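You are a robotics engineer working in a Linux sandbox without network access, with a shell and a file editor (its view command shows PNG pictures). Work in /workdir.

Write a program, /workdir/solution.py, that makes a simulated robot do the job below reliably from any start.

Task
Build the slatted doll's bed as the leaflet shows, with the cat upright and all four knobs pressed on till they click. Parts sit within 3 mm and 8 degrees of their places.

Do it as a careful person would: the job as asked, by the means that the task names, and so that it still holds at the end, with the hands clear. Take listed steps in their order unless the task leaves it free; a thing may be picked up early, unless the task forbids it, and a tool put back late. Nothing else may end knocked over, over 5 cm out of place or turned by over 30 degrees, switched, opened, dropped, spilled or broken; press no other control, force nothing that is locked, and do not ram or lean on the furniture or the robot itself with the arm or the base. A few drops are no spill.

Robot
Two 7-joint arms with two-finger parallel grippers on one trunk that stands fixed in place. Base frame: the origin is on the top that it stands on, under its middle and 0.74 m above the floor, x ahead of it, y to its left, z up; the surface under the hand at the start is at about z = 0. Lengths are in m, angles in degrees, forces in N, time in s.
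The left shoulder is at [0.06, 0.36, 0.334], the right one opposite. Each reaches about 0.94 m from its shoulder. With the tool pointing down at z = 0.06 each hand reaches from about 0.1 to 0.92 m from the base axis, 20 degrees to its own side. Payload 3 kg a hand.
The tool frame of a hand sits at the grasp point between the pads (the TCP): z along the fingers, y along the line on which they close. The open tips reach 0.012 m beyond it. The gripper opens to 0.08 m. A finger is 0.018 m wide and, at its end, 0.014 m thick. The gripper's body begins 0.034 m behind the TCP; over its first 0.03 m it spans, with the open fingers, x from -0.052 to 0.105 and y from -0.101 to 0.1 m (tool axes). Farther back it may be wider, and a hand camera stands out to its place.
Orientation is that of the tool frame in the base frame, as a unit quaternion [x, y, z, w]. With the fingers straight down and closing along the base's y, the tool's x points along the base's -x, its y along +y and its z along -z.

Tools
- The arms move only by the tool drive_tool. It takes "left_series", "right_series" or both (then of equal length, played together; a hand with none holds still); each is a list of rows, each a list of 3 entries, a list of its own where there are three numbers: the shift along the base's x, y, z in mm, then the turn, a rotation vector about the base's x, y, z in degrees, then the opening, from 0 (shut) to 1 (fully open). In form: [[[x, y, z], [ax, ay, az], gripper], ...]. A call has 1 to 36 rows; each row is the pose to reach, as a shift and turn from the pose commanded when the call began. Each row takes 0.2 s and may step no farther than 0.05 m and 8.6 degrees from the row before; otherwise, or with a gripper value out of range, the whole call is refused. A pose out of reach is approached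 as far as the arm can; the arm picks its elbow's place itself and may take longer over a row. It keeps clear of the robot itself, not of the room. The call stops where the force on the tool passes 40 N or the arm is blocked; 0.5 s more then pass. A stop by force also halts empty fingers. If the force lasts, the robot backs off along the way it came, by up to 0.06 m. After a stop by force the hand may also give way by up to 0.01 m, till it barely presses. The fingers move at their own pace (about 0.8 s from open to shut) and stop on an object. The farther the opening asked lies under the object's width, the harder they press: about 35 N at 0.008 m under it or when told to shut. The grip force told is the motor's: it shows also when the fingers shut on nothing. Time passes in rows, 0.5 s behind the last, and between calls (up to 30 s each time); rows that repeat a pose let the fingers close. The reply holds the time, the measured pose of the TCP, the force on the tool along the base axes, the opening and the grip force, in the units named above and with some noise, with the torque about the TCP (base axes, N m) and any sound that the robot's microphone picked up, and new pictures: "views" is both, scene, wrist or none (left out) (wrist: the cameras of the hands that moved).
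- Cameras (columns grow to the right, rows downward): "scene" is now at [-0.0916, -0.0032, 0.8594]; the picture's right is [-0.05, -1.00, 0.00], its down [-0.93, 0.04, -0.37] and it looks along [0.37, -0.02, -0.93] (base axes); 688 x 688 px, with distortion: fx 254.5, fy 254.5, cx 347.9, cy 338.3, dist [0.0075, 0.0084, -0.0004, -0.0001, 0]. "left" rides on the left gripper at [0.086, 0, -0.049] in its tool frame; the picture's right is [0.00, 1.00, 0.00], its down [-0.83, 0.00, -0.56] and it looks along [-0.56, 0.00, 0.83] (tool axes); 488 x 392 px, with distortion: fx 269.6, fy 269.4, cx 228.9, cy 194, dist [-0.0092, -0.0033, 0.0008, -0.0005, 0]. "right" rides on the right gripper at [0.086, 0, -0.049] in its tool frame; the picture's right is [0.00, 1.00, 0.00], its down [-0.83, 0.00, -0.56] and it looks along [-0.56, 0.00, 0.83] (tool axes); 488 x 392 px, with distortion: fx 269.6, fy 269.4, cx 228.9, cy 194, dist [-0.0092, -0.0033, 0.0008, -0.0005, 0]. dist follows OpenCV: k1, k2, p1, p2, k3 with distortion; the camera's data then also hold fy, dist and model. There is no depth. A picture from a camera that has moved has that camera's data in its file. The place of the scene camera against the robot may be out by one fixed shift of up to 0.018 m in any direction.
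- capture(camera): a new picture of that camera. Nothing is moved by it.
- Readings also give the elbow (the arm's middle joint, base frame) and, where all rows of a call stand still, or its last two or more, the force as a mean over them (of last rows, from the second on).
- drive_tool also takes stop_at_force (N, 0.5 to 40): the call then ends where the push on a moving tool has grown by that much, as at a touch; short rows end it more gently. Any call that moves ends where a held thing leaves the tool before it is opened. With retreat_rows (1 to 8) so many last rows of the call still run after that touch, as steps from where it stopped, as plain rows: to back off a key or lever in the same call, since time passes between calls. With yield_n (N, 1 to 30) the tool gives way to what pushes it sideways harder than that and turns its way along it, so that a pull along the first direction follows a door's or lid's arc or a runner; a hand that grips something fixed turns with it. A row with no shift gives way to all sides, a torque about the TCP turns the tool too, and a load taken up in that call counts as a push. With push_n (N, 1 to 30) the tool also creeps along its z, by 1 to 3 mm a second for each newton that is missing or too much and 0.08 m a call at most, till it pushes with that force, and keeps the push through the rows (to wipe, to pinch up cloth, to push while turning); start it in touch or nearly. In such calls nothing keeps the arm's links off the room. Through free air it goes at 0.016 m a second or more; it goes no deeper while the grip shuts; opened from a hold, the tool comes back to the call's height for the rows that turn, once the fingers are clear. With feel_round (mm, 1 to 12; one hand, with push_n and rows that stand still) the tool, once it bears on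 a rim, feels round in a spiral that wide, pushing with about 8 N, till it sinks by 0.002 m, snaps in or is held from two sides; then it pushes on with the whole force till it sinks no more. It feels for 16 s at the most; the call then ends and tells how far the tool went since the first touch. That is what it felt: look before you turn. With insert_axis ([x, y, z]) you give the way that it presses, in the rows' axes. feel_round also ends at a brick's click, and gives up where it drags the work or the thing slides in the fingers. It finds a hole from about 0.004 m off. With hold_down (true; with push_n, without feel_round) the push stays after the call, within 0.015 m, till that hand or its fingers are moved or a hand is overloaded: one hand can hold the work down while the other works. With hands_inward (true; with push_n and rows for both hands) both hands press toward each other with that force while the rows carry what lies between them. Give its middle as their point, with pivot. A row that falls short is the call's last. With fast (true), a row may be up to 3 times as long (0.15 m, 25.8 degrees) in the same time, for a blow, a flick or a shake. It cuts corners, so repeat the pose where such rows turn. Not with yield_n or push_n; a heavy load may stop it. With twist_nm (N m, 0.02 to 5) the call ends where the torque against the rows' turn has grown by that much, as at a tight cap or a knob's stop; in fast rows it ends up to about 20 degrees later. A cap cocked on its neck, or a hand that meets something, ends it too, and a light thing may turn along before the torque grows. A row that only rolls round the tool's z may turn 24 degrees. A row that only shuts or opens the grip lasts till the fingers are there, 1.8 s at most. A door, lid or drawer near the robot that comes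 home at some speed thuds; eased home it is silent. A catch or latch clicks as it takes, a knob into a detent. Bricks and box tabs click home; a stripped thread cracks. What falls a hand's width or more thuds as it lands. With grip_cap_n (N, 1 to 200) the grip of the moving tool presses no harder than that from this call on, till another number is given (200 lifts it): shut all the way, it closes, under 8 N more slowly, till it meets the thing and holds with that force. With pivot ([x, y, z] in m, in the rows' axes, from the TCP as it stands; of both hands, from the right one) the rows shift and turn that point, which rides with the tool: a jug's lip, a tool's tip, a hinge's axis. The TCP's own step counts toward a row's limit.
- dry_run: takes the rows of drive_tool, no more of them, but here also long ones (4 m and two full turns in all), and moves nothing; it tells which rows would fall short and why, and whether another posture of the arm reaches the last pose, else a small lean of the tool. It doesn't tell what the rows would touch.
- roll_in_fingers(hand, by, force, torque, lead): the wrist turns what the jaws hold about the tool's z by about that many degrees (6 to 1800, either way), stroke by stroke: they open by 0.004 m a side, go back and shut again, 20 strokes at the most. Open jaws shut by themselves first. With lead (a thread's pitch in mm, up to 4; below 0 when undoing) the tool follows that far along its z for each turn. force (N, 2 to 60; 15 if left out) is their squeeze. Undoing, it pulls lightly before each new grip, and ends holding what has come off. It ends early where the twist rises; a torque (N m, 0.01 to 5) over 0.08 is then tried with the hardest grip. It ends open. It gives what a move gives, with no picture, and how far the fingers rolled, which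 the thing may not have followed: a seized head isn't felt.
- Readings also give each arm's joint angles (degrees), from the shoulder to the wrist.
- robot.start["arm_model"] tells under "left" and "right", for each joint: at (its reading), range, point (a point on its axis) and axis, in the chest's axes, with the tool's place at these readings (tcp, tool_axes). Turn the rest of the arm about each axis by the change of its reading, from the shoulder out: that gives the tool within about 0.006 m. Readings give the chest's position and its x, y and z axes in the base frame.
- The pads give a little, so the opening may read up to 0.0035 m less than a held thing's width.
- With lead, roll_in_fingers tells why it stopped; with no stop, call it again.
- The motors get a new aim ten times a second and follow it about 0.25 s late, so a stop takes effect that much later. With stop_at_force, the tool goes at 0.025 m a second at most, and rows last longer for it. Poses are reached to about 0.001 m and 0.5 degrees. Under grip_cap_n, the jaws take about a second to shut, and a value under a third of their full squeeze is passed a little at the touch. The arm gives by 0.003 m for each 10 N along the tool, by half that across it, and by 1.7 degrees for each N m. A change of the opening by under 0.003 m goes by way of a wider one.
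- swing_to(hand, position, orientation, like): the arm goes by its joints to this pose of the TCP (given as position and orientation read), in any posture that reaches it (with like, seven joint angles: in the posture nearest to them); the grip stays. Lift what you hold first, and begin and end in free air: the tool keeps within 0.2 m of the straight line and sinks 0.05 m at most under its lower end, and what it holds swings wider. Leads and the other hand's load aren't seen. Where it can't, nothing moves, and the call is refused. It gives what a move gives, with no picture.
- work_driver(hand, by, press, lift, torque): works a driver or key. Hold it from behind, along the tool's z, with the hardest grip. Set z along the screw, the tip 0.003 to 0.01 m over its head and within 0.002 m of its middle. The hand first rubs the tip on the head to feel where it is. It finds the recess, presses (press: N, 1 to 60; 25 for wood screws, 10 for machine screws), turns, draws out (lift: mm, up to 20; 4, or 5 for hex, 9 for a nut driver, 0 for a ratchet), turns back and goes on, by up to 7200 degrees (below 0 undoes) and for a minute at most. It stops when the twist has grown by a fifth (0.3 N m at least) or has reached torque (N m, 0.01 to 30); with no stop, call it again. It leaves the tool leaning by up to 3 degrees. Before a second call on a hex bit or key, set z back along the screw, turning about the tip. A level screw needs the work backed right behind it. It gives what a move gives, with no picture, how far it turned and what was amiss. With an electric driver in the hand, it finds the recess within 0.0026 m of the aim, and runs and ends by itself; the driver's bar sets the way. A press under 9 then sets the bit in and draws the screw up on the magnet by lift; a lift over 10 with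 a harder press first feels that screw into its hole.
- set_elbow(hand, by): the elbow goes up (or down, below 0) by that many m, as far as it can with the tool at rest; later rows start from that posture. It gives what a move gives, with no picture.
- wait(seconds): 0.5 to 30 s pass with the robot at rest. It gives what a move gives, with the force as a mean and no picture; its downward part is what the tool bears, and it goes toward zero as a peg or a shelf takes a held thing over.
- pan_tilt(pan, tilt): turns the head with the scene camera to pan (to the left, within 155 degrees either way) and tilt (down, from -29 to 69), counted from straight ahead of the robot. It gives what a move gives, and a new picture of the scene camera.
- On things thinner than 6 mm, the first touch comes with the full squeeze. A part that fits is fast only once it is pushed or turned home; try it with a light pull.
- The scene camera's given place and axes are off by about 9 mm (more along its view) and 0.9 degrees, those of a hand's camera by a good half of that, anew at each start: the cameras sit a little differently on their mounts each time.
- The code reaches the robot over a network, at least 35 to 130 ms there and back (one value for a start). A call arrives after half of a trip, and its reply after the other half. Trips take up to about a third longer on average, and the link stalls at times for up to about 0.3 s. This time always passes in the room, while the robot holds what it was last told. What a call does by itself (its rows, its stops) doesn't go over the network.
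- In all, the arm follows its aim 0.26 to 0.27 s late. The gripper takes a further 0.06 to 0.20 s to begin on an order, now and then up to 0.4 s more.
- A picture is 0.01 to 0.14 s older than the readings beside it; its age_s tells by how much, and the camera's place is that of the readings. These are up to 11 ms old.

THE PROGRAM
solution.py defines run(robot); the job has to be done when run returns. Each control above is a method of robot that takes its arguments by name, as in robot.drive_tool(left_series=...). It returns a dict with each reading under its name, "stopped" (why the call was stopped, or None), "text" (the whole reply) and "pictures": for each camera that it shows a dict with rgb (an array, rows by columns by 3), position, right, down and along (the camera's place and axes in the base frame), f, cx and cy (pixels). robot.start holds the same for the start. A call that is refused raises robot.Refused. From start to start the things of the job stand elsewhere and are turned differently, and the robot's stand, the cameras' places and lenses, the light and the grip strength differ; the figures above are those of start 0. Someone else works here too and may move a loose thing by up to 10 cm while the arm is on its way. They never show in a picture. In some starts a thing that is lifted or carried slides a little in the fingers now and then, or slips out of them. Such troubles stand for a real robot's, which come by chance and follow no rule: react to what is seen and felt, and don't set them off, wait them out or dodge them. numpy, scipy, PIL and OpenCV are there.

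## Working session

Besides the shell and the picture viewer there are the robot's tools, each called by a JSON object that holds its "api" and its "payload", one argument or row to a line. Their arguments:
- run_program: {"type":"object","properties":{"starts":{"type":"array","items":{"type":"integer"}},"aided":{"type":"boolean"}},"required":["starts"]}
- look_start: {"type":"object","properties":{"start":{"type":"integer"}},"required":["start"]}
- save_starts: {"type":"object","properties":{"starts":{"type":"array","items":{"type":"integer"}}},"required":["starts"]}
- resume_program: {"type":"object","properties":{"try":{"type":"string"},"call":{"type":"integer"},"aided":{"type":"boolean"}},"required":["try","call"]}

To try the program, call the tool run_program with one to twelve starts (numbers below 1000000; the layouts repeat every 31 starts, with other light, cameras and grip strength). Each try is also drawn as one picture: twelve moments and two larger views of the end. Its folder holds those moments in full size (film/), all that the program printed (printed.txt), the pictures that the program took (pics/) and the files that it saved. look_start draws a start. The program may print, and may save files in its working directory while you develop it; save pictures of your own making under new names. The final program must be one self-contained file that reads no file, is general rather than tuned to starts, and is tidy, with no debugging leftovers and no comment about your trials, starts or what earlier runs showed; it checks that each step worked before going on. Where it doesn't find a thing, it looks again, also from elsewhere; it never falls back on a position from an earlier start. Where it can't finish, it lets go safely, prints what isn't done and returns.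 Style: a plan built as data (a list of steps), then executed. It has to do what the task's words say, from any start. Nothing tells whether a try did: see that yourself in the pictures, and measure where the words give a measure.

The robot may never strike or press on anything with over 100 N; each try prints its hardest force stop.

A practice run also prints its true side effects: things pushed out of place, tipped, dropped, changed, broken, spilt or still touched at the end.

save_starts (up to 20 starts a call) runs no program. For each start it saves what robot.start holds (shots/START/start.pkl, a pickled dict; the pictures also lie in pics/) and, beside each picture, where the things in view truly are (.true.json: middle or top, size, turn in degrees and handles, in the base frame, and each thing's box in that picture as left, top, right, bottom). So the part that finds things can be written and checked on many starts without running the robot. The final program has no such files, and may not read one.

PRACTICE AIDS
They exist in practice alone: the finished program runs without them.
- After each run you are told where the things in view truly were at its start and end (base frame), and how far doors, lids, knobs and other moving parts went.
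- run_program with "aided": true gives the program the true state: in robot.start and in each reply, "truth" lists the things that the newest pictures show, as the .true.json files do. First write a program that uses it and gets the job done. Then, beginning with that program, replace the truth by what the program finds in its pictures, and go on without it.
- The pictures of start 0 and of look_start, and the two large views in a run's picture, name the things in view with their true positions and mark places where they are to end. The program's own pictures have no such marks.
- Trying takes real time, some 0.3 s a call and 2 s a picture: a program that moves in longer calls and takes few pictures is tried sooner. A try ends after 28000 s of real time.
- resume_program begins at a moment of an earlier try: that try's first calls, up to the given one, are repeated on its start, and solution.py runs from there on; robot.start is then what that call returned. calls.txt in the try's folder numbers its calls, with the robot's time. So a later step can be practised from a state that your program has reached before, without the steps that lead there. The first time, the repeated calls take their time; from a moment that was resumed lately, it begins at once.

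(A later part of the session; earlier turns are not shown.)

```bash
cd /workdir && cat src/n_build.py
```

```text
# ---------------------------------------------------------------- taking parts up and building them in

DOWNWARD = np.array([0.0, 0.0, -1.0])
IN_HAND_SPREAD = (0.002, 0.002, 0.002, 0.03, 0.03, 0.03)
MOST_MOVES, MOST_FAILURES = 36, 12


class Joint:
    """How a part goes into its place, by heights above it (given in mm): at which it can first touch, under which it
    is safe to let go, and under which it surely is in."""

    def __init__(self, depth, safe, sure, clicks=False):
        self.depth, self.safe, self.sure, self.clicks = depth * MM, safe * MM, sure * MM, clicks


SOCKET = Joint(12, 7, 4)


class Misplaced(Trouble):
    """Something near a point is not as it was last seen."""

    def __init__(self, words, point):
        super().__init__(words)
        self.point = point


def squared(at, grip):
    """A part's pose in the tool's axes after the pads have centred it and turned it square to them."""
    closing = at[:3, :3] @ grip[:3, 1]
    pad = apply(at @ grip, PAD_MIDDLE)
    square = Rotation.align_vectors([(0, 1, 0)], [closing])[0].as_matrix()
    return shift(pad[0], 0, pad[2]) @ pose(axes=square) @ shift(*-pad) @ at


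class Builder(Mover):
    """Carries out the moves that the router plans."""

    def __init__(self, robot):
        super().__init__(robot)
        self.banned, self.active = {hand: [] for hand in HANDS}, HANDS[0]
        self.alarms, self.to_press, self.plainness = [], [], 0.0

    def router(self):
        return Router(self.bench, self.banned)

    @contextlib.contextmanager
    def trying(self, stance):
        """A stance that the arm doesn't get to is not planned again."""
        self.active = self.active if self.held[self.active] else stance.hand
        try:
            yield
        except Unreached:
            self.banned[stance.hand].append(stance.tool)
            raise

    def go_above(self, stance):
        self.park(OTHER[stance.hand])
        self.travel(stance.hand, stance.above, shift(z=stance.rise) @ stance.tool)

    def locate(self, view, part):
        """Fixes a part's pose from one picture, and tells whether that shows it well enough. Where the part was
        missed once and found again, a poor picture raises no second alarm."""
        blockers = self.bench.known(part)
        at, score = part.followed([view], blockers, 0.005)
        painted, shown = paint_share([view], part.kind, at, blockers)
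        note(" seen %.2f p%.2f s%.1f" % (score, painted, shown), (at - part.at)[:2, 3].round(4) / MM, end="")  #DEV
        is_new = all(np.linalg.norm(part.middle - spot) > 0.004 for spot in self.alarms)
        if score < 0.33 and shown > 0.35 and (painted < 0.5 or score < 0.2) and is_new:
            self.alarms.append(part.middle)
            self.bench.miss(part)
            raise Misplaced(f"a {part.kind.name} is not where it was", part.middle)
        part.at = at if score > 0.36 else part.at
        return score > 0.36

    def aim_at(self, part, stance):
        """Looks at a part from the side and from above, and gives the tool's pose for gripping it."""
        hand, closing = stance.hand, stance.tool[:3, 1]
        across, hold = unit(np.cross(closing, UP)), inverse(part.at) @ stance.tool
        azimuth = np.degrees(np.arctan2(closing[1], closing[0]))
        side = self.look(hand, part.middle, 0.11 + 0.7 * part.kind.shape.radius, (azimuth, azimuth + 180), 30.0)
        is_sided = side and self.locate(side, part)
        from_side = part.at
        self.go_above(stance)
        self.locate(self.rig.view(hand), part)
        if is_sided:
            part.at = shift(*across * (across @ (from_side - part.at)[:3, 3])) @ part.at
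        return part.at @ hold

    def back_off(self, stance, level):
        """Opens the jaws, and draws the hand up from the level at which it grips."""
        rig, hand = self.rig, stance.hand
        rig.set_jaws(hand, stance.opening)
        rig.slide(hand, (0, 0, level + stance.rise - rig.tool(hand)[2, 3]))

    def grip(self, part, stance, slack=0.0):
        """Goes down to a part, loose or built in, and shuts the jaws on it; they may close by a slack more than
        its width lets expect. Gives the level of the tool."""
        rig, bench, hand = self.rig, self.bench, stance.hand
        if not 0 <= rig.jaws[hand] - stance.opening < 0.001:
            rig.set_jaws(hand, stance.opening)
        if part in bench.built:
            hold = inverse(bench.frame.at) @ stance.tool
            self.go_above(stance)
            self.sight(stance)
            tool = bench.frame.at @ hold
        else:
            tool = self.aim_at(part, stance)
        rig.place_tool(hand, shift(z=stance.rise) @ tool)
        stopped = rig.slide(hand, tool[:3, 3] - rig.tool(hand)[:3, 3], 0.005, stop_at_force=8)
        if apart(rig.tool(hand), tool)[0] > 0.003:
            self.banned[hand].append(tool)
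            self.back_off(stance, tool[2, 3])
            raise Misplaced(f"the hand did not get down to a {part.kind.name} ({stopped})", tool[:3, 3])
        rig.set_jaws(hand, 0)
        note(" w%.1f" % ((rig.width(hand) - stance.width) / MM), stopped or "", end="")  #DEV
        if not -0.0036 - slack < rig.width(hand) - stance.width < stance.excess + 0.002:
            self.back_off(stance, tool[2, 3])
            raise Misplaced(f"the fingers did not close on a {part.kind.name}", tool[:3, 3])
        return tool[2, 3]

    def take(self, move):
        """Grips a loose part and lifts it; out of its socket only if the holder doesn't come along."""
        rig, part, stance, is_rough = self.rig, move.part, move.source, move.target is None
        hand, alike = stance.hand, inverse(part.at) @ stance.at
        level = self.grip(part, stance, is_rough * stance.width / 2)
        held = Thing(part.kind, squared(inverse(rig.tool(hand)) @ part.at @ alike, stance.grip))
        held.origin, held.is_askew = part, is_rough or rig.width(hand) > stance.width + 0.0005
        if part.in_holder:
            rig.rows(hand, np.outer(np.minimum(np.arange(1, 11), 6), (0, 0, 0.0026)))
            note(" Fz", rig.force(hand)[2], end="")  #DEV
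            if rig.force(hand)[2] < -2.2:
                rig.slide(hand, (0, 0, level - rig.tool(hand)[2, 3]), 0.002, stop_at_force=8)
                self.back_off(stance, level)
                raise Misplaced(f"a {part.kind.name} sticks in the holder", self.bench.holder.middle)
        self.bench.loose.remove(part)
        self.held[hand], rig.holding[hand] = held, rig.width(hand)
        self.plainness = self.shows_in_hand(hand, rig.view(hand))
        rig.slide(hand, (0, 0, level + stance.rise - rig.tool(hand)[2, 3]))

    def shows_in_hand(self, hand, view):
        """How plainly the hand's own camera shows its part where it should be."""
        held = self.held[hand]
        return follow_freely([view], held.kind, view.tool @ held.at, Boxes(), IN_HAND_SPREAD, 1.0)[1]

    def hand_over(self, giving, taking):
        """Passes the held part to the other hand, in free air."""
        rig, giver, taker = self.rig, giving.hand, taking.hand
        self.park(taker)
        rig.set_jaws(taker, taking.opening)
        with self.trying(giving):
            self.travel(giver, giving.above, giving.tool @ shift(z=-giving.rise))
            rig.slide(giver, giving.rise * giving.tool[:3, 2])
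        at = rig.tool(giver) @ self.held[giver].at @ inverse(giving.at) @ taking.at
        tool = at @ taking.grip
        with self.trying(taking):
            self.travel(taker, taking.above, tool @ shift(z=-taking.rise))
        rig.slide(taker, tool[:3, 3] - rig.tool(taker)[:3, 3], 0.005, stop_at_force=5)
        if apart(rig.tool(taker), tool)[0] < 0.003:
            rig.set_jaws(taker, 0)
        note(" pass", ((rig.tool(taker) - tool)[:3, 3] / MM).round(1), "w%.1f" % ((rig.width(taker) - taking.width) / MM), rig.force(taker), end="")  #DEV
        is_taken = -0.0036 < rig.width(taker) - taking.width < 0.002
        leaving = giving if is_taken else taking
        if is_taken:
            held, self.held[giver] = self.held[giver], None
            held.at = squared(inverse(rig.tool(taker)) @ at, taking.grip)
            self.held[taker], rig.holding[taker], self.active = held, rig.width(taker), taker
        rig.set_jaws(leaving.hand, leaving.opening)
        rig.slide(leaving.hand, -leaving.rise * leaving.tool[:3, 2])
        if not is_taken:
            self.held[giver].is_askew = True
            raise Trouble(f"the {taker} hand did not get hold of a {self.held[giver].kind.name}")
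        self.plainness = self.shows_in_hand(taker, rig.view(taker))

    def drag(self, move):
        """Slides a thing over the table, and looks where it has got to."""
        rig, stance, hand = self.rig, move.stance, move.stance.hand
        if move.handle is move.thing:
            stance.opening = 0.0
            rig.set_jaws(hand, 0)
            tool = self.aim_at(move.thing, stance)
            rig.place_tool(hand, shift(z=0.012) @ tool)
            rig.slide(hand, DOWNWARD * 0.016, 0.001, stop_at_force=2)
            note(" press", ((rig.tool(hand) - tool)[:3, 3] / MM).round(1), end="")  #DEV
            level, options = tool[2, 3], dict(push_n=3, insert_axis=DOWNWARD.tolist())
        else:
            level, options = self.grip(move.handle, stance), dict(stop_at_force=15)
        start = rig.tool(hand)
        stopped = rig.slide(hand, move.offset, 0.003, **options)
        offset = (rig.tool(hand) - start)[:3, 3] * [1, 1, 0]
        note(" slid", (offset / MM).round(1), rig.force(hand), stopped, end="")  #DEV
        self.back_off(stance, level)
        self.bench = self.bench.slid(move.thing, offset)
        self.review(hand, move.thing.middle + offset)

    def measure_frame(self, hand, view):
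        """Fixes the frame's pose from a picture, and tells whether that shows it about where it was."""
        bench = self.bench
        at, score = track_frame([view], bench.frame.at, bench.known(bench.frame) + self.load(hand).moved(view.tool))
        note(" | frame %.2f" % score, ((at - bench.frame.at)[:2, 3] / MM).round(1), round(apart(at, bench.frame.at)[1], 2), end="")  #DEV
        bench.frame.at = at if score > 0.55 else bench.frame.at
        return score > 0.55

    def sight(self, stance):
        """Measures the frame from where the hand hovers over it, or else from farther off. Gives the first picture."""
        hand, frame, view = stance.hand, self.bench.frame, self.rig.view(stance.hand)
        if not self.measure_frame(hand, view):
            other = self.look(hand, apply(frame.at, (0, 0, FRAME_TOP * MM)), 0.22, (0, 90, 180, 270), 20.0)
            if not (other and self.measure_frame(hand, other)):
                raise Misplaced("the frame is not where it was", frame.middle)
            self.go_above(stance)
        return view

    def press(self, hand, forces):
        """Presses down, ever harder, till a knob clicks."""
        for force in forces:
            if not self.rig.has_clicked():
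                self.rig.slide(hand, DOWNWARD * 0.008, 0.001, stop_at_force=force)
                note(" press", force, (self.rig.tool(hand)[:3, 3] / MM).round(1), end="")  #DEV

    def lower(self, hand, goal, joint):
        """Lowers the held part into a joint, feeling for the way in where it lands beside it. Tells whether it
        went in; if not, it is lifted again. Its height reads too high if it has slid in the fingers."""
        rig, held = self.rig, self.held[hand]

        def height():
            return 0.0 if rig.has_clicked() else (rig.tool(hand) @ held.at)[2, 3] - goal[2, 3]

        self.heed_pops()
        rig.place_tool(hand, shift(z=joint.depth + 0.008) @ goal @ inverse(held.at))
        rig.slide(hand, DOWNWARD * (height() + 0.006), 0.001, stop_at_force=4)
        note(" >", ((rig.tool(hand) @ held.at - goal)[:3, 3] / MM).round(1), end="")  #DEV
        for reach, limit in ((3, joint.sure), (5, joint.safe)):
            if height() > limit:
                t = rig.reading["t"]  #DEV
                rig.rows(hand, np.zeros((3, 3)), push_n=4, feel_round=reach, insert_axis=DOWNWARD.tolist())
                note(" feel", round(rig.reading["t"] - t), ((rig.tool(hand) @ held.at - goal)[:3, 3] / MM).round(1), end="")  #DEV
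        if joint.clicks and height() < joint.safe:
            self.press(hand, (8, 14))
        note("", rig.sounds or "", end="")  #DEV
        if -0.005 < height() < joint.safe:
            return True
        rig.slide(hand, (0, 0, max(joint.depth + HOVER - height(), HOVER)), 0.004)
        return False

    def insert(self, stance, step, turned):
        """Lowers the held part into its seat, in two tries at the most. A lath that has swung round in the
        fingers would feel as if it were in, so the picture has to show it in place."""
        hand = stance.hand
        for _ in range(2):
            view = self.sight(stance)
            note(" hand %.2f/%.2f" % (self.shows_in_hand(hand, view), self.plainness), end="")  #DEV
            if step.kind is LATH and self.shows_in_hand(hand, view) < min(0.42, 0.6 * self.plainness):
                break
            if self.lower(hand, self.bench.frame.at @ turned, step.joint):
                return
        self.held[hand].is_askew = True
        raise Trouble(f"a {step.kind.name} would not go in")

    def heed_pops(self):
        """A pop tells that some knob has come off its click: all that are on are then to be pressed again."""
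        if "pop" in self.rig.sounds:
            self.to_press = [part for part in self.bench.built if part.kind in (BALL, CAP)]
        self.rig.sounds.clear()

    def press_anew(self, knob, stance, forces):
        """Grips a knob that sits on its dowel, and presses it. Tells whether it clicked."""
        level = self.grip(knob, stance)
        self.press(stance.hand, forces)
        self.back_off(stance, level)
        return self.rig.has_clicked()

    def let_go(self, stance, at):
        """Opens the jaws on a part that rests at a pose, and draws the hand up clear of it."""
        rig, hand = self.rig, stance.hand
        top = apply(at, self.held[hand].kind.shape.corners)[:, 2].max()
        self.held[hand] = None
        rig.set_jaws(hand, stance.opening)
        rig.slide(hand, (0, 0, max(0.02, top + 0.032 - rig.tool(hand)[2, 3])))

    def set_down(self, move):
        """Puts the held part back into the holder, or lowers it till it touches the table."""
        rig, stance, hand = self.rig, move.target, move.target.hand
        held = self.held[hand]
        self.go_above(stance)
        if not move.place.in_holder:
            rig.slide(hand, DOWNWARD * (stance.rise - 0.012), stop_at_force=8)
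            rig.slide(hand, DOWNWARD * 0.018, 0.001, stop_at_force=3)
            note(" down", ((rig.tool(hand) @ held.at - stance.at)[:3, 3] / MM).round(1), end="")  #DEV
        elif not self.lower(hand, stance.at, SOCKET):
            held.origin.in_holder = False
            raise Trouble(f"a {held.kind.name} would not go back into the holder")
        self.let_go(stance, stance.at)
        self.bench.loose.append(move.place)
        if held.is_askew:
            self.review(hand, move.place.middle)

    def deliver(self, move, step):
        """Takes the held part to where a move ends. A knob that doesn't click counts as loose till it does."""
        bench, stance = self.bench, move.target
        if move.seat is None:
            return self.set_down(move)
        turned = inverse(bench.frame.at) @ stance.at
        self.go_above(stance)
        self.insert(stance, step, turned)
        self.let_go(stance, bench.frame.at @ turned)
        if step.joint.clicks and not self.rig.has_clicked():
            self.heed_pops()
            bench.loose.append(Thing(step.kind, stance.at))
            if not self.press_anew(bench.loose[-1], stance, (8, 14)):
                raise Trouble(f"a {step.kind.name} has not clicked on")
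            bench.loose.pop()
        self.heed_pops()
        bench.built.append(Thing(step.kind, move.seat))
        if not step.joint.clicks:
            self.check(step)

    def choose(self, steps):
        """The next move for the first of the steps that are left."""
        router, step, held = self.router(), steps[0], self.held[self.active]
        parts = self.bench.parts(step.kind)
        if held:
            is_wanted = held.kind is step.kind and not held.is_askew
            move = router.onward(self.active, held, self.rig.width(self.active), step if is_wanted else None)
        elif parts:
            move = router.rescue(steps) or router.next_move(step)
        else:
            raise Misplaced(f"a {step.kind.name} is nowhere to be seen", self.bench.frame.middle)
        if move is None:
            self.banned = {hand: [] for hand in HANDS}
            if held:
                raise Trouble(f"there is no place to put a {held.kind.name} down")
            raise Misplaced(f"no hand can bring a {step.kind.name} to its seat", (parts + [self.bench.frame])[0].middle)
        return move

    def advance(self, steps):
        """Makes one move for the first of the steps that are left."""
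        if self.to_press and not self.held[self.active]:
            stance = self.router().hold_on(self.to_press[0])
            if not stance:
                raise Trouble("no hand can press a knob again")
            note("\nPRESS", stance.hand[0], round(self.rig.reading["t"]), end="")  #DEV
            with self.trying(stance):
                self.press_anew(self.to_press[0], stance, (8,))
            note("", self.rig.sounds, end="")  #DEV
            self.to_press.pop(0)
            return self.heed_pops()
        move = self.choose(steps)
        if isinstance(move, Drag):
            note("\nDRAG", move.thing.kind.name, (move.offset / MM).round(), move.handle.kind.name, move.stance.hand[0], round(self.rig.reading["t"]), "c%.1f" % move.cost, end="")  #DEV
            with self.trying(move.stance):
                return self.drag(move)
        note("\n" + move.part.kind.name, "pluck" if move.target is None else "rest" if move.seat is None else (move.seat[:2, 3] / MM).round(), *["OVER"] * bool(move.meeting), (move.target or move.source).hand[0], round(self.rig.reading["t"]), "c%.1f" % move.cost, end="")  #DEV
        if move.source:
            with self.trying(move.source):
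                self.take(move)
        if move.target and not (move.seat is not None and self.held[self.active].is_askew):
            if move.meeting:
                self.hand_over(*move.meeting)
            with self.trying(move.target):
                self.deliver(move, steps[0])

    def check(self, step):
        """Looks whether a step's parts sit in their seats. One that doesn't counts as loose again, or as lacking."""
        bench, views = self.bench, []
        doubtful = [part for part in bench.built if part.kind is step.kind]
        for aside in (0, 50, -50):
            sides = [(yaw_of(bench.frame.at) + aside, yaw_of(bench.frame.at) + aside + 180)]
            middles = [apply(bench.frame.at, part.middle) for part in doubtful]
            for view in self.look_round(self.active, np.mean(middles, 0), 0.2, sides, 45.0) if doubtful else ():
                at, score = track_frame([view], bench.frame.at, bench.known(bench.frame))
                note("\n CHECK frame %.2f" % score, end="")  #DEV
                bench.frame.at = at if score > 0.55 else bench.frame.at
                fits = [bench.fit_at_seat([view], part, SEATED_SPREAD) for part in doubtful]
                doubtful = [part for part, (_, score, off) in zip(doubtful, fits) if score < 0.5 or off > LEVEL_TOLERANCE]
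                views.append(view)
        for part in doubtful if len(views) > 1 else ():
            at, score, off = bench.fit_at_seat(views, part, FREE_SPREAD)
            painted, shown = paint_share(views, part.kind, bench.frame.at @ part.at, bench.known(part))
            note(" ALL painted %.2f" % painted, end="")  #DEV
            if score > LIKELY and off > LEVEL_TOLERANCE:
                bench.built.remove(part)
                bench.loose.append(Thing(part.kind, at))
            elif score <= LIKELY and painted < 0.5 < shown:
                bench.built.remove(part)
        if step.kind is PANEL and bench.built[-1].kind is PANEL:
            part, at = bench.built[-1], bench.frame.at @ bench.built[-1].at
            note(" ears %.2f" % ears_on_top(views, at, bench.known(part)), end="")  #DEV
            if ears_on_top(views, at, bench.known(part)) < -0.2:
                bench.loose.append(Thing(PANEL, at @ PANEL.shape.rolled(180)))
                doubtful = [bench.built.pop()]
        if any(part not in bench.built for part in doubtful):
            raise Misplaced(f"a {step.kind.name} is not in its seat", bench.frame.middle)

    def carry_out(self, steps):
        """Does the first of the steps that are left, trying again after whatever goes wrong on the way."""
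        moves, failures = 0, 0
        while self.bench.open_seats(steps[0]) or self.to_press:
            moves += 1
            if moves > MOST_MOVES:
                raise Trouble(f"no way was found to {steps[0].name}")
            try:
                self.advance(steps)
            except Trouble as trouble:
                note("\n !", repr(trouble), self.rig.reading["t"], self.rig.tool(self.active)[:3, 3].round(3))  #DEV
                failures += 1
                if failures > MOST_FAILURES:
                    raise
                self.recover(trouble)

    def recover(self, trouble):
        """Finds out how things stand after a trouble."""
        hand = self.active
        if isinstance(trouble, Dropped):
            self.held[hand] = None
            self.rig.set_jaws(hand, max(0.04, self.rig.jaws[hand]))
            self.review(hand, self.rig.tool(hand)[:3, 3])
        elif isinstance(trouble, Misplaced):
            try:
                self.review(hand, trouble.point)
            except Dropped as drop:
                self.recover(drop)

    def stand_clear(self):
        """Puts down what is still held, and takes both hands away from the work."""
        rig, hand = self.rig, self.active
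        with contextlib.suppress(Trouble):
            move = self.held[hand] and self.router().onward(hand, self.held[hand], rig.width(hand), None)
            if move:
                self.set_down(move)
        with contextlib.suppress(Trouble):
            if rig.holding[hand]:
                rig.slide(hand, DOWNWARD * rig.tool(hand)[2, 3], 0.004, stop_at_force=3)
                rig.set_jaws(hand, rig.width(hand) + 0.012)
                rig.slide(hand, (0, 0, 0.06))
        self.held[hand] = None
        for hand in (hand, OTHER[hand]):
            with contextlib.suppress(Trouble):
                self.park(hand)
```

```bash
cd /workdir && cat src/a_head.py src/c_boxes.py src/d_shape.py
```

```text
"""Builds the slatted doll's bed with two arms, guided by the hand cameras and the force readings."""
import contextlib
import copy
import functools
import itertools
import re

import cv2
import numpy as np
from scipy import ndimage
from scipy.optimize import least_squares
from scipy.spatial.transform import Rotation

HANDS = ("left", "right")
OTHER = {"left": "right", "right": "left"}
MM = 0.001
VERBOSE = 0  #DEV
def note(*words, end="\n"):  #DEV
    with open("log.txt", "a") as f: print(*words, end=end, file=f)  #DEV


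class Trouble(Exception):
    """A step did not go as planned."""


# ---------------------------------------------------------------- poses (4 x 4 matrices)

def pose(position=(0, 0, 0), axes=np.eye(3)):
    out = np.eye(4)
    out[:3, :3], out[:3, 3] = axes, position
    return out


def shift(x=0.0, y=0.0, z=0.0):
    return pose((x, y, z))


def axes_about(axis, radians):
    """Rotation matrices about axis 0, 1 or 2, for one angle or an array of them."""
    radians = np.asarray(radians, float)
    i, j = (axis + 1) % 3, (axis + 2) % 3
    out = np.zeros(radians.shape + (3, 3))
    out[..., axis, axis] = 1
    out[..., i, i] = out[..., j, j] = np.cos(radians)
    out[..., j, i] = np.sin(radians)
    out[..., i, j] = -out[..., j, i]
    return out


def turn(axis, degrees):
    return pose(axes=axes_about("xyz".index(axis), np.radians(degrees)))


def twist(values):
    """The pose for a shift (m) and a rotation vector (radians)."""
    return pose(values[:3], cv2.Rodrigues(np.array(values[3:6], float))[0])


def inverse(a):
    return pose(-a[:3, :3].T @ a[:3, 3], a[:3, :3].T)


def apply(a, points):
    return np.asarray(points, float) @ a[:3, :3].T + a[:3, 3]


def unit(vectors):
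    vectors = np.asarray(vectors, float)
    return vectors / np.maximum(np.linalg.norm(vectors, axis=-1, keepdims=True), 1e-12)


def difference(a, b):
    """The shift (m) and the rotation vector (degrees), in base axes, that take pose a to pose b."""
    return b[:3, 3] - a[:3, 3], Rotation.from_matrix(b[:3, :3] @ a[:3, :3].T).as_rotvec(degrees=True)


def apart(a, b):
    """Distance (m) and angle (degrees) between two poses."""
    return tuple(float(np.linalg.norm(v)) for v in difference(a, b))


def between(a, b, share):
    step, spin = difference(a, b)
    return pose(a[:3, 3] + share * step, Rotation.from_rotvec(share * spin, degrees=True).as_matrix() @ a[:3, :3])


def yaw_of(a):
    return float(np.degrees(np.arctan2(a[1, 0], a[0, 0])))


def wrap(degrees, period=360.0):
    return (degrees + period / 2) % period - period / 2


DOWN = turn("y", 180)


# ---------------------------------------------------------------- boxes: what takes up room and hides things

class Boxes:
    """Boxes by pose and half size, each with a rounded skin of its own thickness."""

    def __init__(self, where=(), half=(), skin=0.0):
        self.where = np.reshape(np.asarray(where, float), (-1, 4, 4))
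        self.half = np.reshape(np.asarray(half, float), (-1, 3))
        self.skin = np.zeros(len(self.half)) + skin

    def __len__(self):
        return len(self.half)

    def __getitem__(self, index):
        return Boxes(self.where[index], self.half[index], self.skin[index])

    def __add__(self, other):
        return Boxes(np.concatenate([self.where, other.where]), np.concatenate([self.half, other.half]),
                     np.concatenate([self.skin, other.skin]))

    def grown(self, by):
        return Boxes(self.where, self.half, self.skin + by)

    def moved(self, poses):
        """The boxes at one pose, or at each of several in turn."""
        poses = np.reshape(poses, (-1, 1, 4, 4))
        return Boxes(poses @ self.where, np.tile(self.half, (len(poses), 1)), np.tile(self.skin, len(poses)))


def joined(boxes):
    return sum(boxes, Boxes())


def box(low, high, skin=0.0):
    """A box between two corners, in mm."""
    corners = np.array([low, high]) * MM
    return Boxes(shift(*corners.mean(0)), np.abs(corners[1] - corners[0]) / 2, skin * MM)


def rod(start, end, radius):
    """A rod with round ends between two points, in mm."""
    start, end = np.array(start) * MM, np.array(end) * MM
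    axes = Rotation.align_vectors([end - start], [(0, 0, 1)])[0].as_matrix()
    return Boxes(pose((start + end) / 2, axes), (0, 0, np.linalg.norm(end - start) / 2), radius * MM)


def nearest_within(where, half, points):
    own = np.einsum("...ji,...j->...i", where[..., :3, :3], points - where[..., :3, 3])
    return where[..., :3, 3] + np.einsum("...ij,...j->...i", where[..., :3, :3], np.clip(own, -half, half))


def gaps(one, two, far=0.03):
    """For each of the first boxes, the room between it and the second ones: below 0 where they meet."""
    out = np.full(len(one), far)
    if not len(one) or not len(two):
        return out
    middles = one.where[:, :3, 3]
    own = (middles - two.where[:, None, :3, 3]) @ two.where[:, :3, :3]
    rough = np.linalg.norm(np.maximum(np.abs(own) - two.half[:, None], 0), axis=2) - two.skin[:, None]
    j, i = np.nonzero(rough - np.linalg.norm(one.half, axis=1) - one.skin < far)
    a, b = one[i], two[j]
    on_b = b.where[:, :3, 3]
    for _ in range(3):
        on_a = nearest_within(a.where, a.half, on_b)
        on_b = nearest_within(b.where, b.half, on_a)
    axes_a, axes_b = a.where[:, :3, :3].transpose(0, 2, 1), b.where[:, :3, :3].transpose(0, 2, 1)
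    crossed = np.cross(axes_a[:, :, None], axes_b[:, None]).reshape(-1, 9, 3)
    ways = np.concatenate([axes_a, axes_b, crossed, (on_b - on_a)[:, None]], 1)
    lengths = np.linalg.norm(ways, axis=2)
    room = (np.abs(ways @ (b.where[:, :3, 3:] - a.where[:, :3, 3:]))
            - np.abs(ways @ a.where[:, :3, :3]) @ a.half[:, :, None]
            - np.abs(ways @ b.where[:, :3, :3]) @ b.half[:, :, None])[..., 0]
    room = np.where(lengths > 1e-6, room / np.maximum(lengths, 1e-6), -1).max(1)
    np.minimum.at(out, i, room - a.skin - b.skin)
    return out


def room_at(poses, boxes, others, far=0.03):
    """For each pose (or row of poses) of some boxes, the least room between them and others."""
    return gaps(boxes.moved(poses), others, far).reshape(len(poses), -1).min(1)


def hidden(points, eye, boxes, slack=0.0):
    """Which of the points lie behind one of the boxes, seen from the eye."""
    out = np.zeros(len(points), bool)
    rays = points - eye
    lengths = np.linalg.norm(rays, axis=1)
    short = 1 - (max(slack, 0) * 2 + 0.5 * MM) / lengths
    half = boxes.half + boxes.skin[:, None] + slack
    towards, sizes = boxes.where[:, :3, 3] - eye, np.linalg.norm(half, axis=1)
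    along = towards @ (rays / lengths[:, None]).T
    aside = (towards ** 2).sum(1)[:, None] - along ** 2
    j, i = np.nonzero((aside < sizes[:, None] ** 2) & (along > -sizes[:, None]) & (along < lengths + sizes[:, None]))
    axes = boxes.where[:, :3, :3]
    start, way = -np.einsum("bji,bj->bi", axes, towards)[j], np.einsum("bji,bj->bi", axes[j], rays[i])
    way[np.abs(way) < 1e-9] = 1e-9
    one, two = (-half[j] - start) / way, (half[j] - start) / way
    enter, leave = np.minimum(one, two).max(1), np.maximum(one, two).min(1)
    out[i[(enter < leave) & (enter > 0) & (enter < short[i])]] = True
    return out


# ---------------------------------------------------------------- the robot's body

MOUNT = shift(0.086, 0, -0.049) @ turn("y", -34.2) @ turn("z", 90)
TABLE = box((-400, -2000, -300), (1200, 2000, 0))
MAST = box((-70, -25, 70), (70, 25, 106), 2) + rod((0, 0, 0), (0, 0, 35), 46) + rod((0, 0, 100), (-160, 0, 850), 17)
PEDESTAL = (box((-154, -85, 0), (25, 85, 12), 10) + box((-110, -25, 0), (10, 25, 25), 60)
            + rod((0, 0, 0), (0, 0, 270), 64))
PEDESTALS = joined(PEDESTAL.moved(shift(*SHOULDER[hand][:2])) for hand in HANDS)
BULGES = joined(rod((0, 0, 80), (0, 0, 140), 103).moved(shift(*SHOULDER[hand][:2])) for hand in HANDS)
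LINKS = {hand: {0: rod((0, -70, 0), (0, 70, 0), 62),
                2: rod((0, 0, 0), (0, 0, 220), 62) + rod((0, 0, 220), (82, 0, 316), 62),
                3: rod((0, -55, 0), (0, 55, 0), 58) + rod((0, 0, 0), (-82, 0, 100), 62),
                4: (rod((0, 0, -280), (0, 0, -220), 60) + rod((0, 50 * side, -200), (0, 85 * side, -30), 42)
                    + rod((0, 0, 0), (0, 84 * side, 0), 53)),
                5: rod((0, 0, 0), (-88, 0, 0), 48)} for hand, side in SIDE.items()}
WRIST = rod((0, 0, -130), (0, 0, -255), 47)
PALM = (box((-18, -97, -145), (18, 97, -38), 4) + box((-52, -18, -82), (-20, 18, -42))
        + box((-14, -14, -27), (14, 14, 1)).moved(MOUNT) + rod((25, 0, -92), (85, 0, -72), 7))
FINGER = (box((-9, 0, -5.5), (9, 14.5, 12)) + box((-10.5, 13, -34), (10.5, 26.5, -22))
          + box((-10, -10, -36), (10, 0, -2)).moved(shift(0, 0.0145, 0.012) @ turn("x", 19.4)))
PAD = np.array([(x, 0, z) for x in np.arange(-8.5, 9) for z in np.arange(-4.5, 12)]) * MM
PAD_MIDDLE = PAD.mean(0)


def finger_boxes(opening):
    return FINGER.moved([shift(y=opening / 2), turn("z", 180) @ shift(y=opening / 2)])


def hand_boxes(opening):
    return finger_boxes(opening) + PALM + WRIST.grown(0.004)


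def arm_boxes(hand, joints):
    poses = link_poses(hand, joints)
    return joined(link.moved(poses[:, k]) for k, link in LINKS[hand].items())


# ---------------------------------------------------------------- shapes (given in mm, kept in m)

CORNERS = np.array(list(itertools.product((-1.0, 1.0), repeat=3)))
STAR = unit(np.concatenate([CORNERS, np.eye(3), -np.eye(3)]))


class Shape:
    """Convex pieces that give outlines, lines that show on faces, and boxes that take up room."""

    def __init__(self):
        self.hulls, self.lines, self.boxes, self.cores = [], [], Boxes(), Boxes()

    def corners(self):
        return np.concatenate([apply(at, CORNERS * half) for at, half in zip(self.boxes.where, self.boxes.half)])

    def middle(self):
        return (self.corners.min(0) + self.corners.max(0)) / 2

    def radius(self):
        return float(np.linalg.norm(self.corners - self.middle, axis=1).max())

    def long_axis(self):
        return int(np.ptp(self.corners, axis=0).argmax())

    def rolled(self, degrees):
        """The turn of the shape about its own length."""
        return shift(*self.middle) @ turn("xyz"[self.long_axis], degrees) @ shift(*-self.middle)

    def room(self, low, high):
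        self.boxes, self.cores = self.boxes + box(low, high), self.cores + box(low, high)
        return self

    def block(self, low, high, bevel=0.0):
        self.room(low, high)
        middle, half = self.boxes.where[-1, :3, 3], self.boxes.half[-1]
        inner = half - bevel * MM
        fan = unit([d for d in itertools.product((0, 1), repeat=3) if any(d)]) * bevel * MM
        self.hulls.append(middle + (CORNERS[:, None] * (inner + fan)).reshape(-1, 3))
        for k, s, t in itertools.product(range(3), (-1, 1), (-1, 1)):
            along, first, second = np.roll(np.eye(3), -k, 0) * [[1], [s], [t]]
            centre = middle + (first + second) * (inner + 0.707 * bevel * MM)
            self.lines.append((centre - along * inner, centre + along * inner, first, second))
        return self

    def lathe(self, profile):
        """A convex solid about z, given as (radius, height) pairs."""
        radius, height = np.array(profile, float).T
        widest = radius.max()
        self.room((-widest, -widest, height.min()), (widest, widest, height.max()))
        self.cores.half[-1] *= 0.65
        self.hulls.append(np.concatenate([circle(0, 0, z, r) for r, z in profile]) * MM)
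        return self

    def line(self, points, face, closed=False):
        points = np.array(points, float) * MM
        for a, b in zip(points, np.roll(points, -1, 0) if closed else points[1:]):
            self.lines.append((a, b, np.array(face, float), np.array(face, float)))
        return self

    def edges(self, eye, focal, spacing=3.0):
        """Points and directions along the edges that show from this eye, some pixels apart."""
        starts, ends = [np.zeros((0, 3))], [np.zeros((0, 3))]
        if self.lines:
            a, b, first, second = (np.array(v) for v in zip(*self.lines))
            to_eye = unit(eye - (a + b) / 2)
            shows = np.minimum((to_eye * first).sum(1), (to_eye * second).sum(1)) > 0.12
            starts.append(a[shows])
            ends.append(b[shows])
        for hull in self.hulls:
            ahead = unit(hull.mean(0) - eye)
            across = unit(np.cross(ahead, np.eye(3)[np.abs(ahead).argmin()]))
            seen = (hull - eye) @ np.array([across, np.cross(ahead, across), ahead]).T
            flat = seen[:, :2] / np.maximum(seen[:, 2:], 0.005) * 1000
            order = cv2.convexHull(flat.astype(np.float32), returnPoints=False)[:, 0]
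            starts.append(hull[order])
            ends.append(hull[np.roll(order, -1)])
        a, b = np.concatenate(starts), np.concatenate(ends)
        pixels = focal * np.linalg.norm(unit(b - eye) - unit(a - eye), axis=1)
        total = np.concatenate([[0], np.cumsum(pixels)])
        marks = np.arange(spacing / 2, total[-1], spacing)
        index = np.searchsorted(total, marks) - 1
        share = (marks - total[index]) / pixels[index]
        return a[index] + share[:, None] * (b - a)[index], unit(b - a)[index]


def circle(x, y, z, radius, count=24):
    angles = np.linspace(0, 2 * np.pi, count, endpoint=False)
    return np.stack([x + radius * np.cos(angles), y + radius * np.sin(angles), np.full(count, float(z))], 1)


def rectangle(x, y, z, half_x, half_y):
    return [(x + a * half_x, y + b * half_y, z) for a, b in ((-1, -1), (1, -1), (1, 1), (-1, 1))]


UP, UNDER = (0, 0, 1), (0, 0, -1)
FRAME_TOP = 50.0
POST_X, POST_Y = 117.0, 72.0
LATH_XS = (-80.0, -40.0, 0.0, 40.0, 80.0)
SLAT_YS = (-40.5, -13.5, 13.5, 40.5)


def frame_shape():
    """The bed frame on the table: x runs from the head to the foot."""
    shape, z = Shape(), FRAME_TOP
    for s, t in itertools.product((-1, 1), repeat=2):
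        x, y = s * POST_X, t * POST_Y
        shape.room((x - 13, y - 13, 0), (x + 13, y + 13, z)).line(rectangle(x, y, z, 6.5, 6.5), UP, True)
        shape.line([(x + 13 * s, y - 13 * t, z), (x + 13 * s, y + 13 * t, z), (x - 13 * s, y + 13 * t, z)], UP)
    for s in (-1, 1):
        shape.room((-104, s * POST_Y - 10, 24), (104, s * POST_Y + 10, z))
        shape.room((s * POST_X - 10, -59, 24), (s * POST_X + 10, 59, z))
        shape.line([(-104, s * 82, z), (104, s * 82, z)], UP)
        for x in (107, 127):
            shape.line([(s * x, -59, z), (s * x, 59, z)], UP)
        shape.line([(x + dx, s * y, z) for x in LATH_XS
                    for dx, y in ((-10.5, 62), (-10.5, 74), (10.5, 74), (10.5, 62))], UP)
    for y in SLAT_YS:
        shape.line(rectangle(-POST_X, y, z, 4.5, 10.5), UP, True)
    return shape.line(rectangle(POST_X, 0, z, 3.5, 52.5), UP, True)


def bar_shape(thick, long, high, bevel=1.0):
    return Shape().block((-thick / 2, -long / 2, 0), (thick / 2, long / 2, high), bevel)


def post_shape(shoulder):
    shape = Shape().block((-6, -6, 0), (6, 6, 16), 0.6).block((-11, -11, 15), (11, 11, shoulder), 1.0)
    return shape.lathe([(4, shoulder - 1), (4, shoulder + 23.6), (2.6, shoulder + 25.6)])


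def rail_shape(groove):
    shape = bar_shape(26.3, 176, 16.2, 1.2).line(rectangle(0, 0, 0, groove / 2, 54), UNDER, True)
    for y in (-POST_Y, POST_Y):
        shape.line(circle(0, y, 16.2, 4.7), UP, True).line(circle(0, y, 0, 4.7), UNDER, True)
    return shape


def ball_shape():
    angles = np.radians(np.linspace(-45, 89, 10))
    shape = Shape().lathe([(9.5, 0), (9.5, 12)]).lathe(list(zip(13 * np.cos(angles), 21 + 13 * np.sin(angles))))
    return shape.line(circle(0, 0, 0, 4.3), UNDER, True)


def cap_shape():
    return Shape().lathe([(12, 0), (12, 14.2), (7.7, 18.3)]).line(circle(0, 0, 0, 4.3), UNDER, True)


def holder_shape():
    shape = Shape().block((-104, -85.6, 0), (97, 85.6, 18), 1.5)
    for x in (26, 78):
        shape.line(rectangle(x, 62, 18, 7, 7), UP, True)
    return shape


def leaflet_shape():
    """A sheet that leans back, away from the robot, over its foot."""
    shape, sheet = Shape(), shift(x=-0.0965) @ turn("y", 27)
    lines = [[(0, -210, 301), (0, -210, 4), (0, 210, 4), (0, 210, 301)]]
    for points in lines + [[(0, -202, z), (0, 202, z)] for z in (101, 189)]:
        shape.line(apply(sheet, np.array(points) * MM) / MM, -sheet[:3, 0])
    shape.boxes = box((0, -210, 0), (60, 210, 301)).moved(sheet) + box((-20, -210, 0), (97, 210, 150))
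    return shape


class Kind:
    """A kind of thing: its shape and paint, in how many ways it is alike when turned about its z, and the
    tilts about its y and x in which it can rest on a level."""

    def __init__(self, name, shape, paint, alike=1, tilts=((0, 0),)):
        self.name, self.shape, self.paint, self.alike = name, shape, paint, alike
        self.likenesses = np.array([turn("z", 360 * k / alike) for k in range(alike)])
        points = np.concatenate(shape.hulls or [shape.corners])
        rests = [turn("y", about_y) @ turn("x", about_x) for about_y, about_x in tilts]
        self.rests = [shift(z=-apply(rest, points)[:, 2].min()) @ rest for rest in rests]


ROUND = 24
FRAME = Kind("frame", frame_shape(), "orange")
HOLDER = Kind("holder", holder_shape(), "brown")
LEAFLET = Kind("leaflet", leaflet_shape(), None)
LATH = Kind("lath", bar_shape(20, 147, 12), "pale", 2, ((0, 0), (90, 0), (0, 90)))
SLAT = Kind("slat", bar_shape(8, 20, 108), "orange", 2, ((0, 0), (90, 0), (0, 90)))
PANEL = Kind("panel", bar_shape(6, 104, 68), "purple", 2, ((0, 0), (90, 0)))
TALL_POST = Kind("tall post", post_shape(100), "orange", 4, ((0, 0), (90, 0)))
SHORT_POST = Kind("short post", post_shape(60), "orange", 4, ((0, 0), (90, 0)))
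HEAD_RAIL = Kind("head rail", rail_shape(10), "orange", 2, ((0, 0), (90, 0), (180, 0), (0, 90)))
FOOT_RAIL = Kind("foot rail", rail_shape(8), "white", 2, ((0, 0), (90, 0), (180, 0), (0, 90)))
BALL = Kind("ball knob", ball_shape(), "white", ROUND, [(tilt, 0) for tilt in (0, 80.4, 161, 135, 108, 180)])
CAP = Kind("flat knob", cap_shape(), "pink", ROUND, ((0, 0), (90, 0), (180, 0)))
SOCKETS = {TALL_POST: [shift(x * MM, 0.062, 0.006) for x in (-78, -26)],
           SLAT: [shift(x * MM, 0, 0.006) for x in (-78, -26, 26, 78)],
           PANEL: [shift(0, -0.063, 0.006) @ turn("z", 90)]}
```

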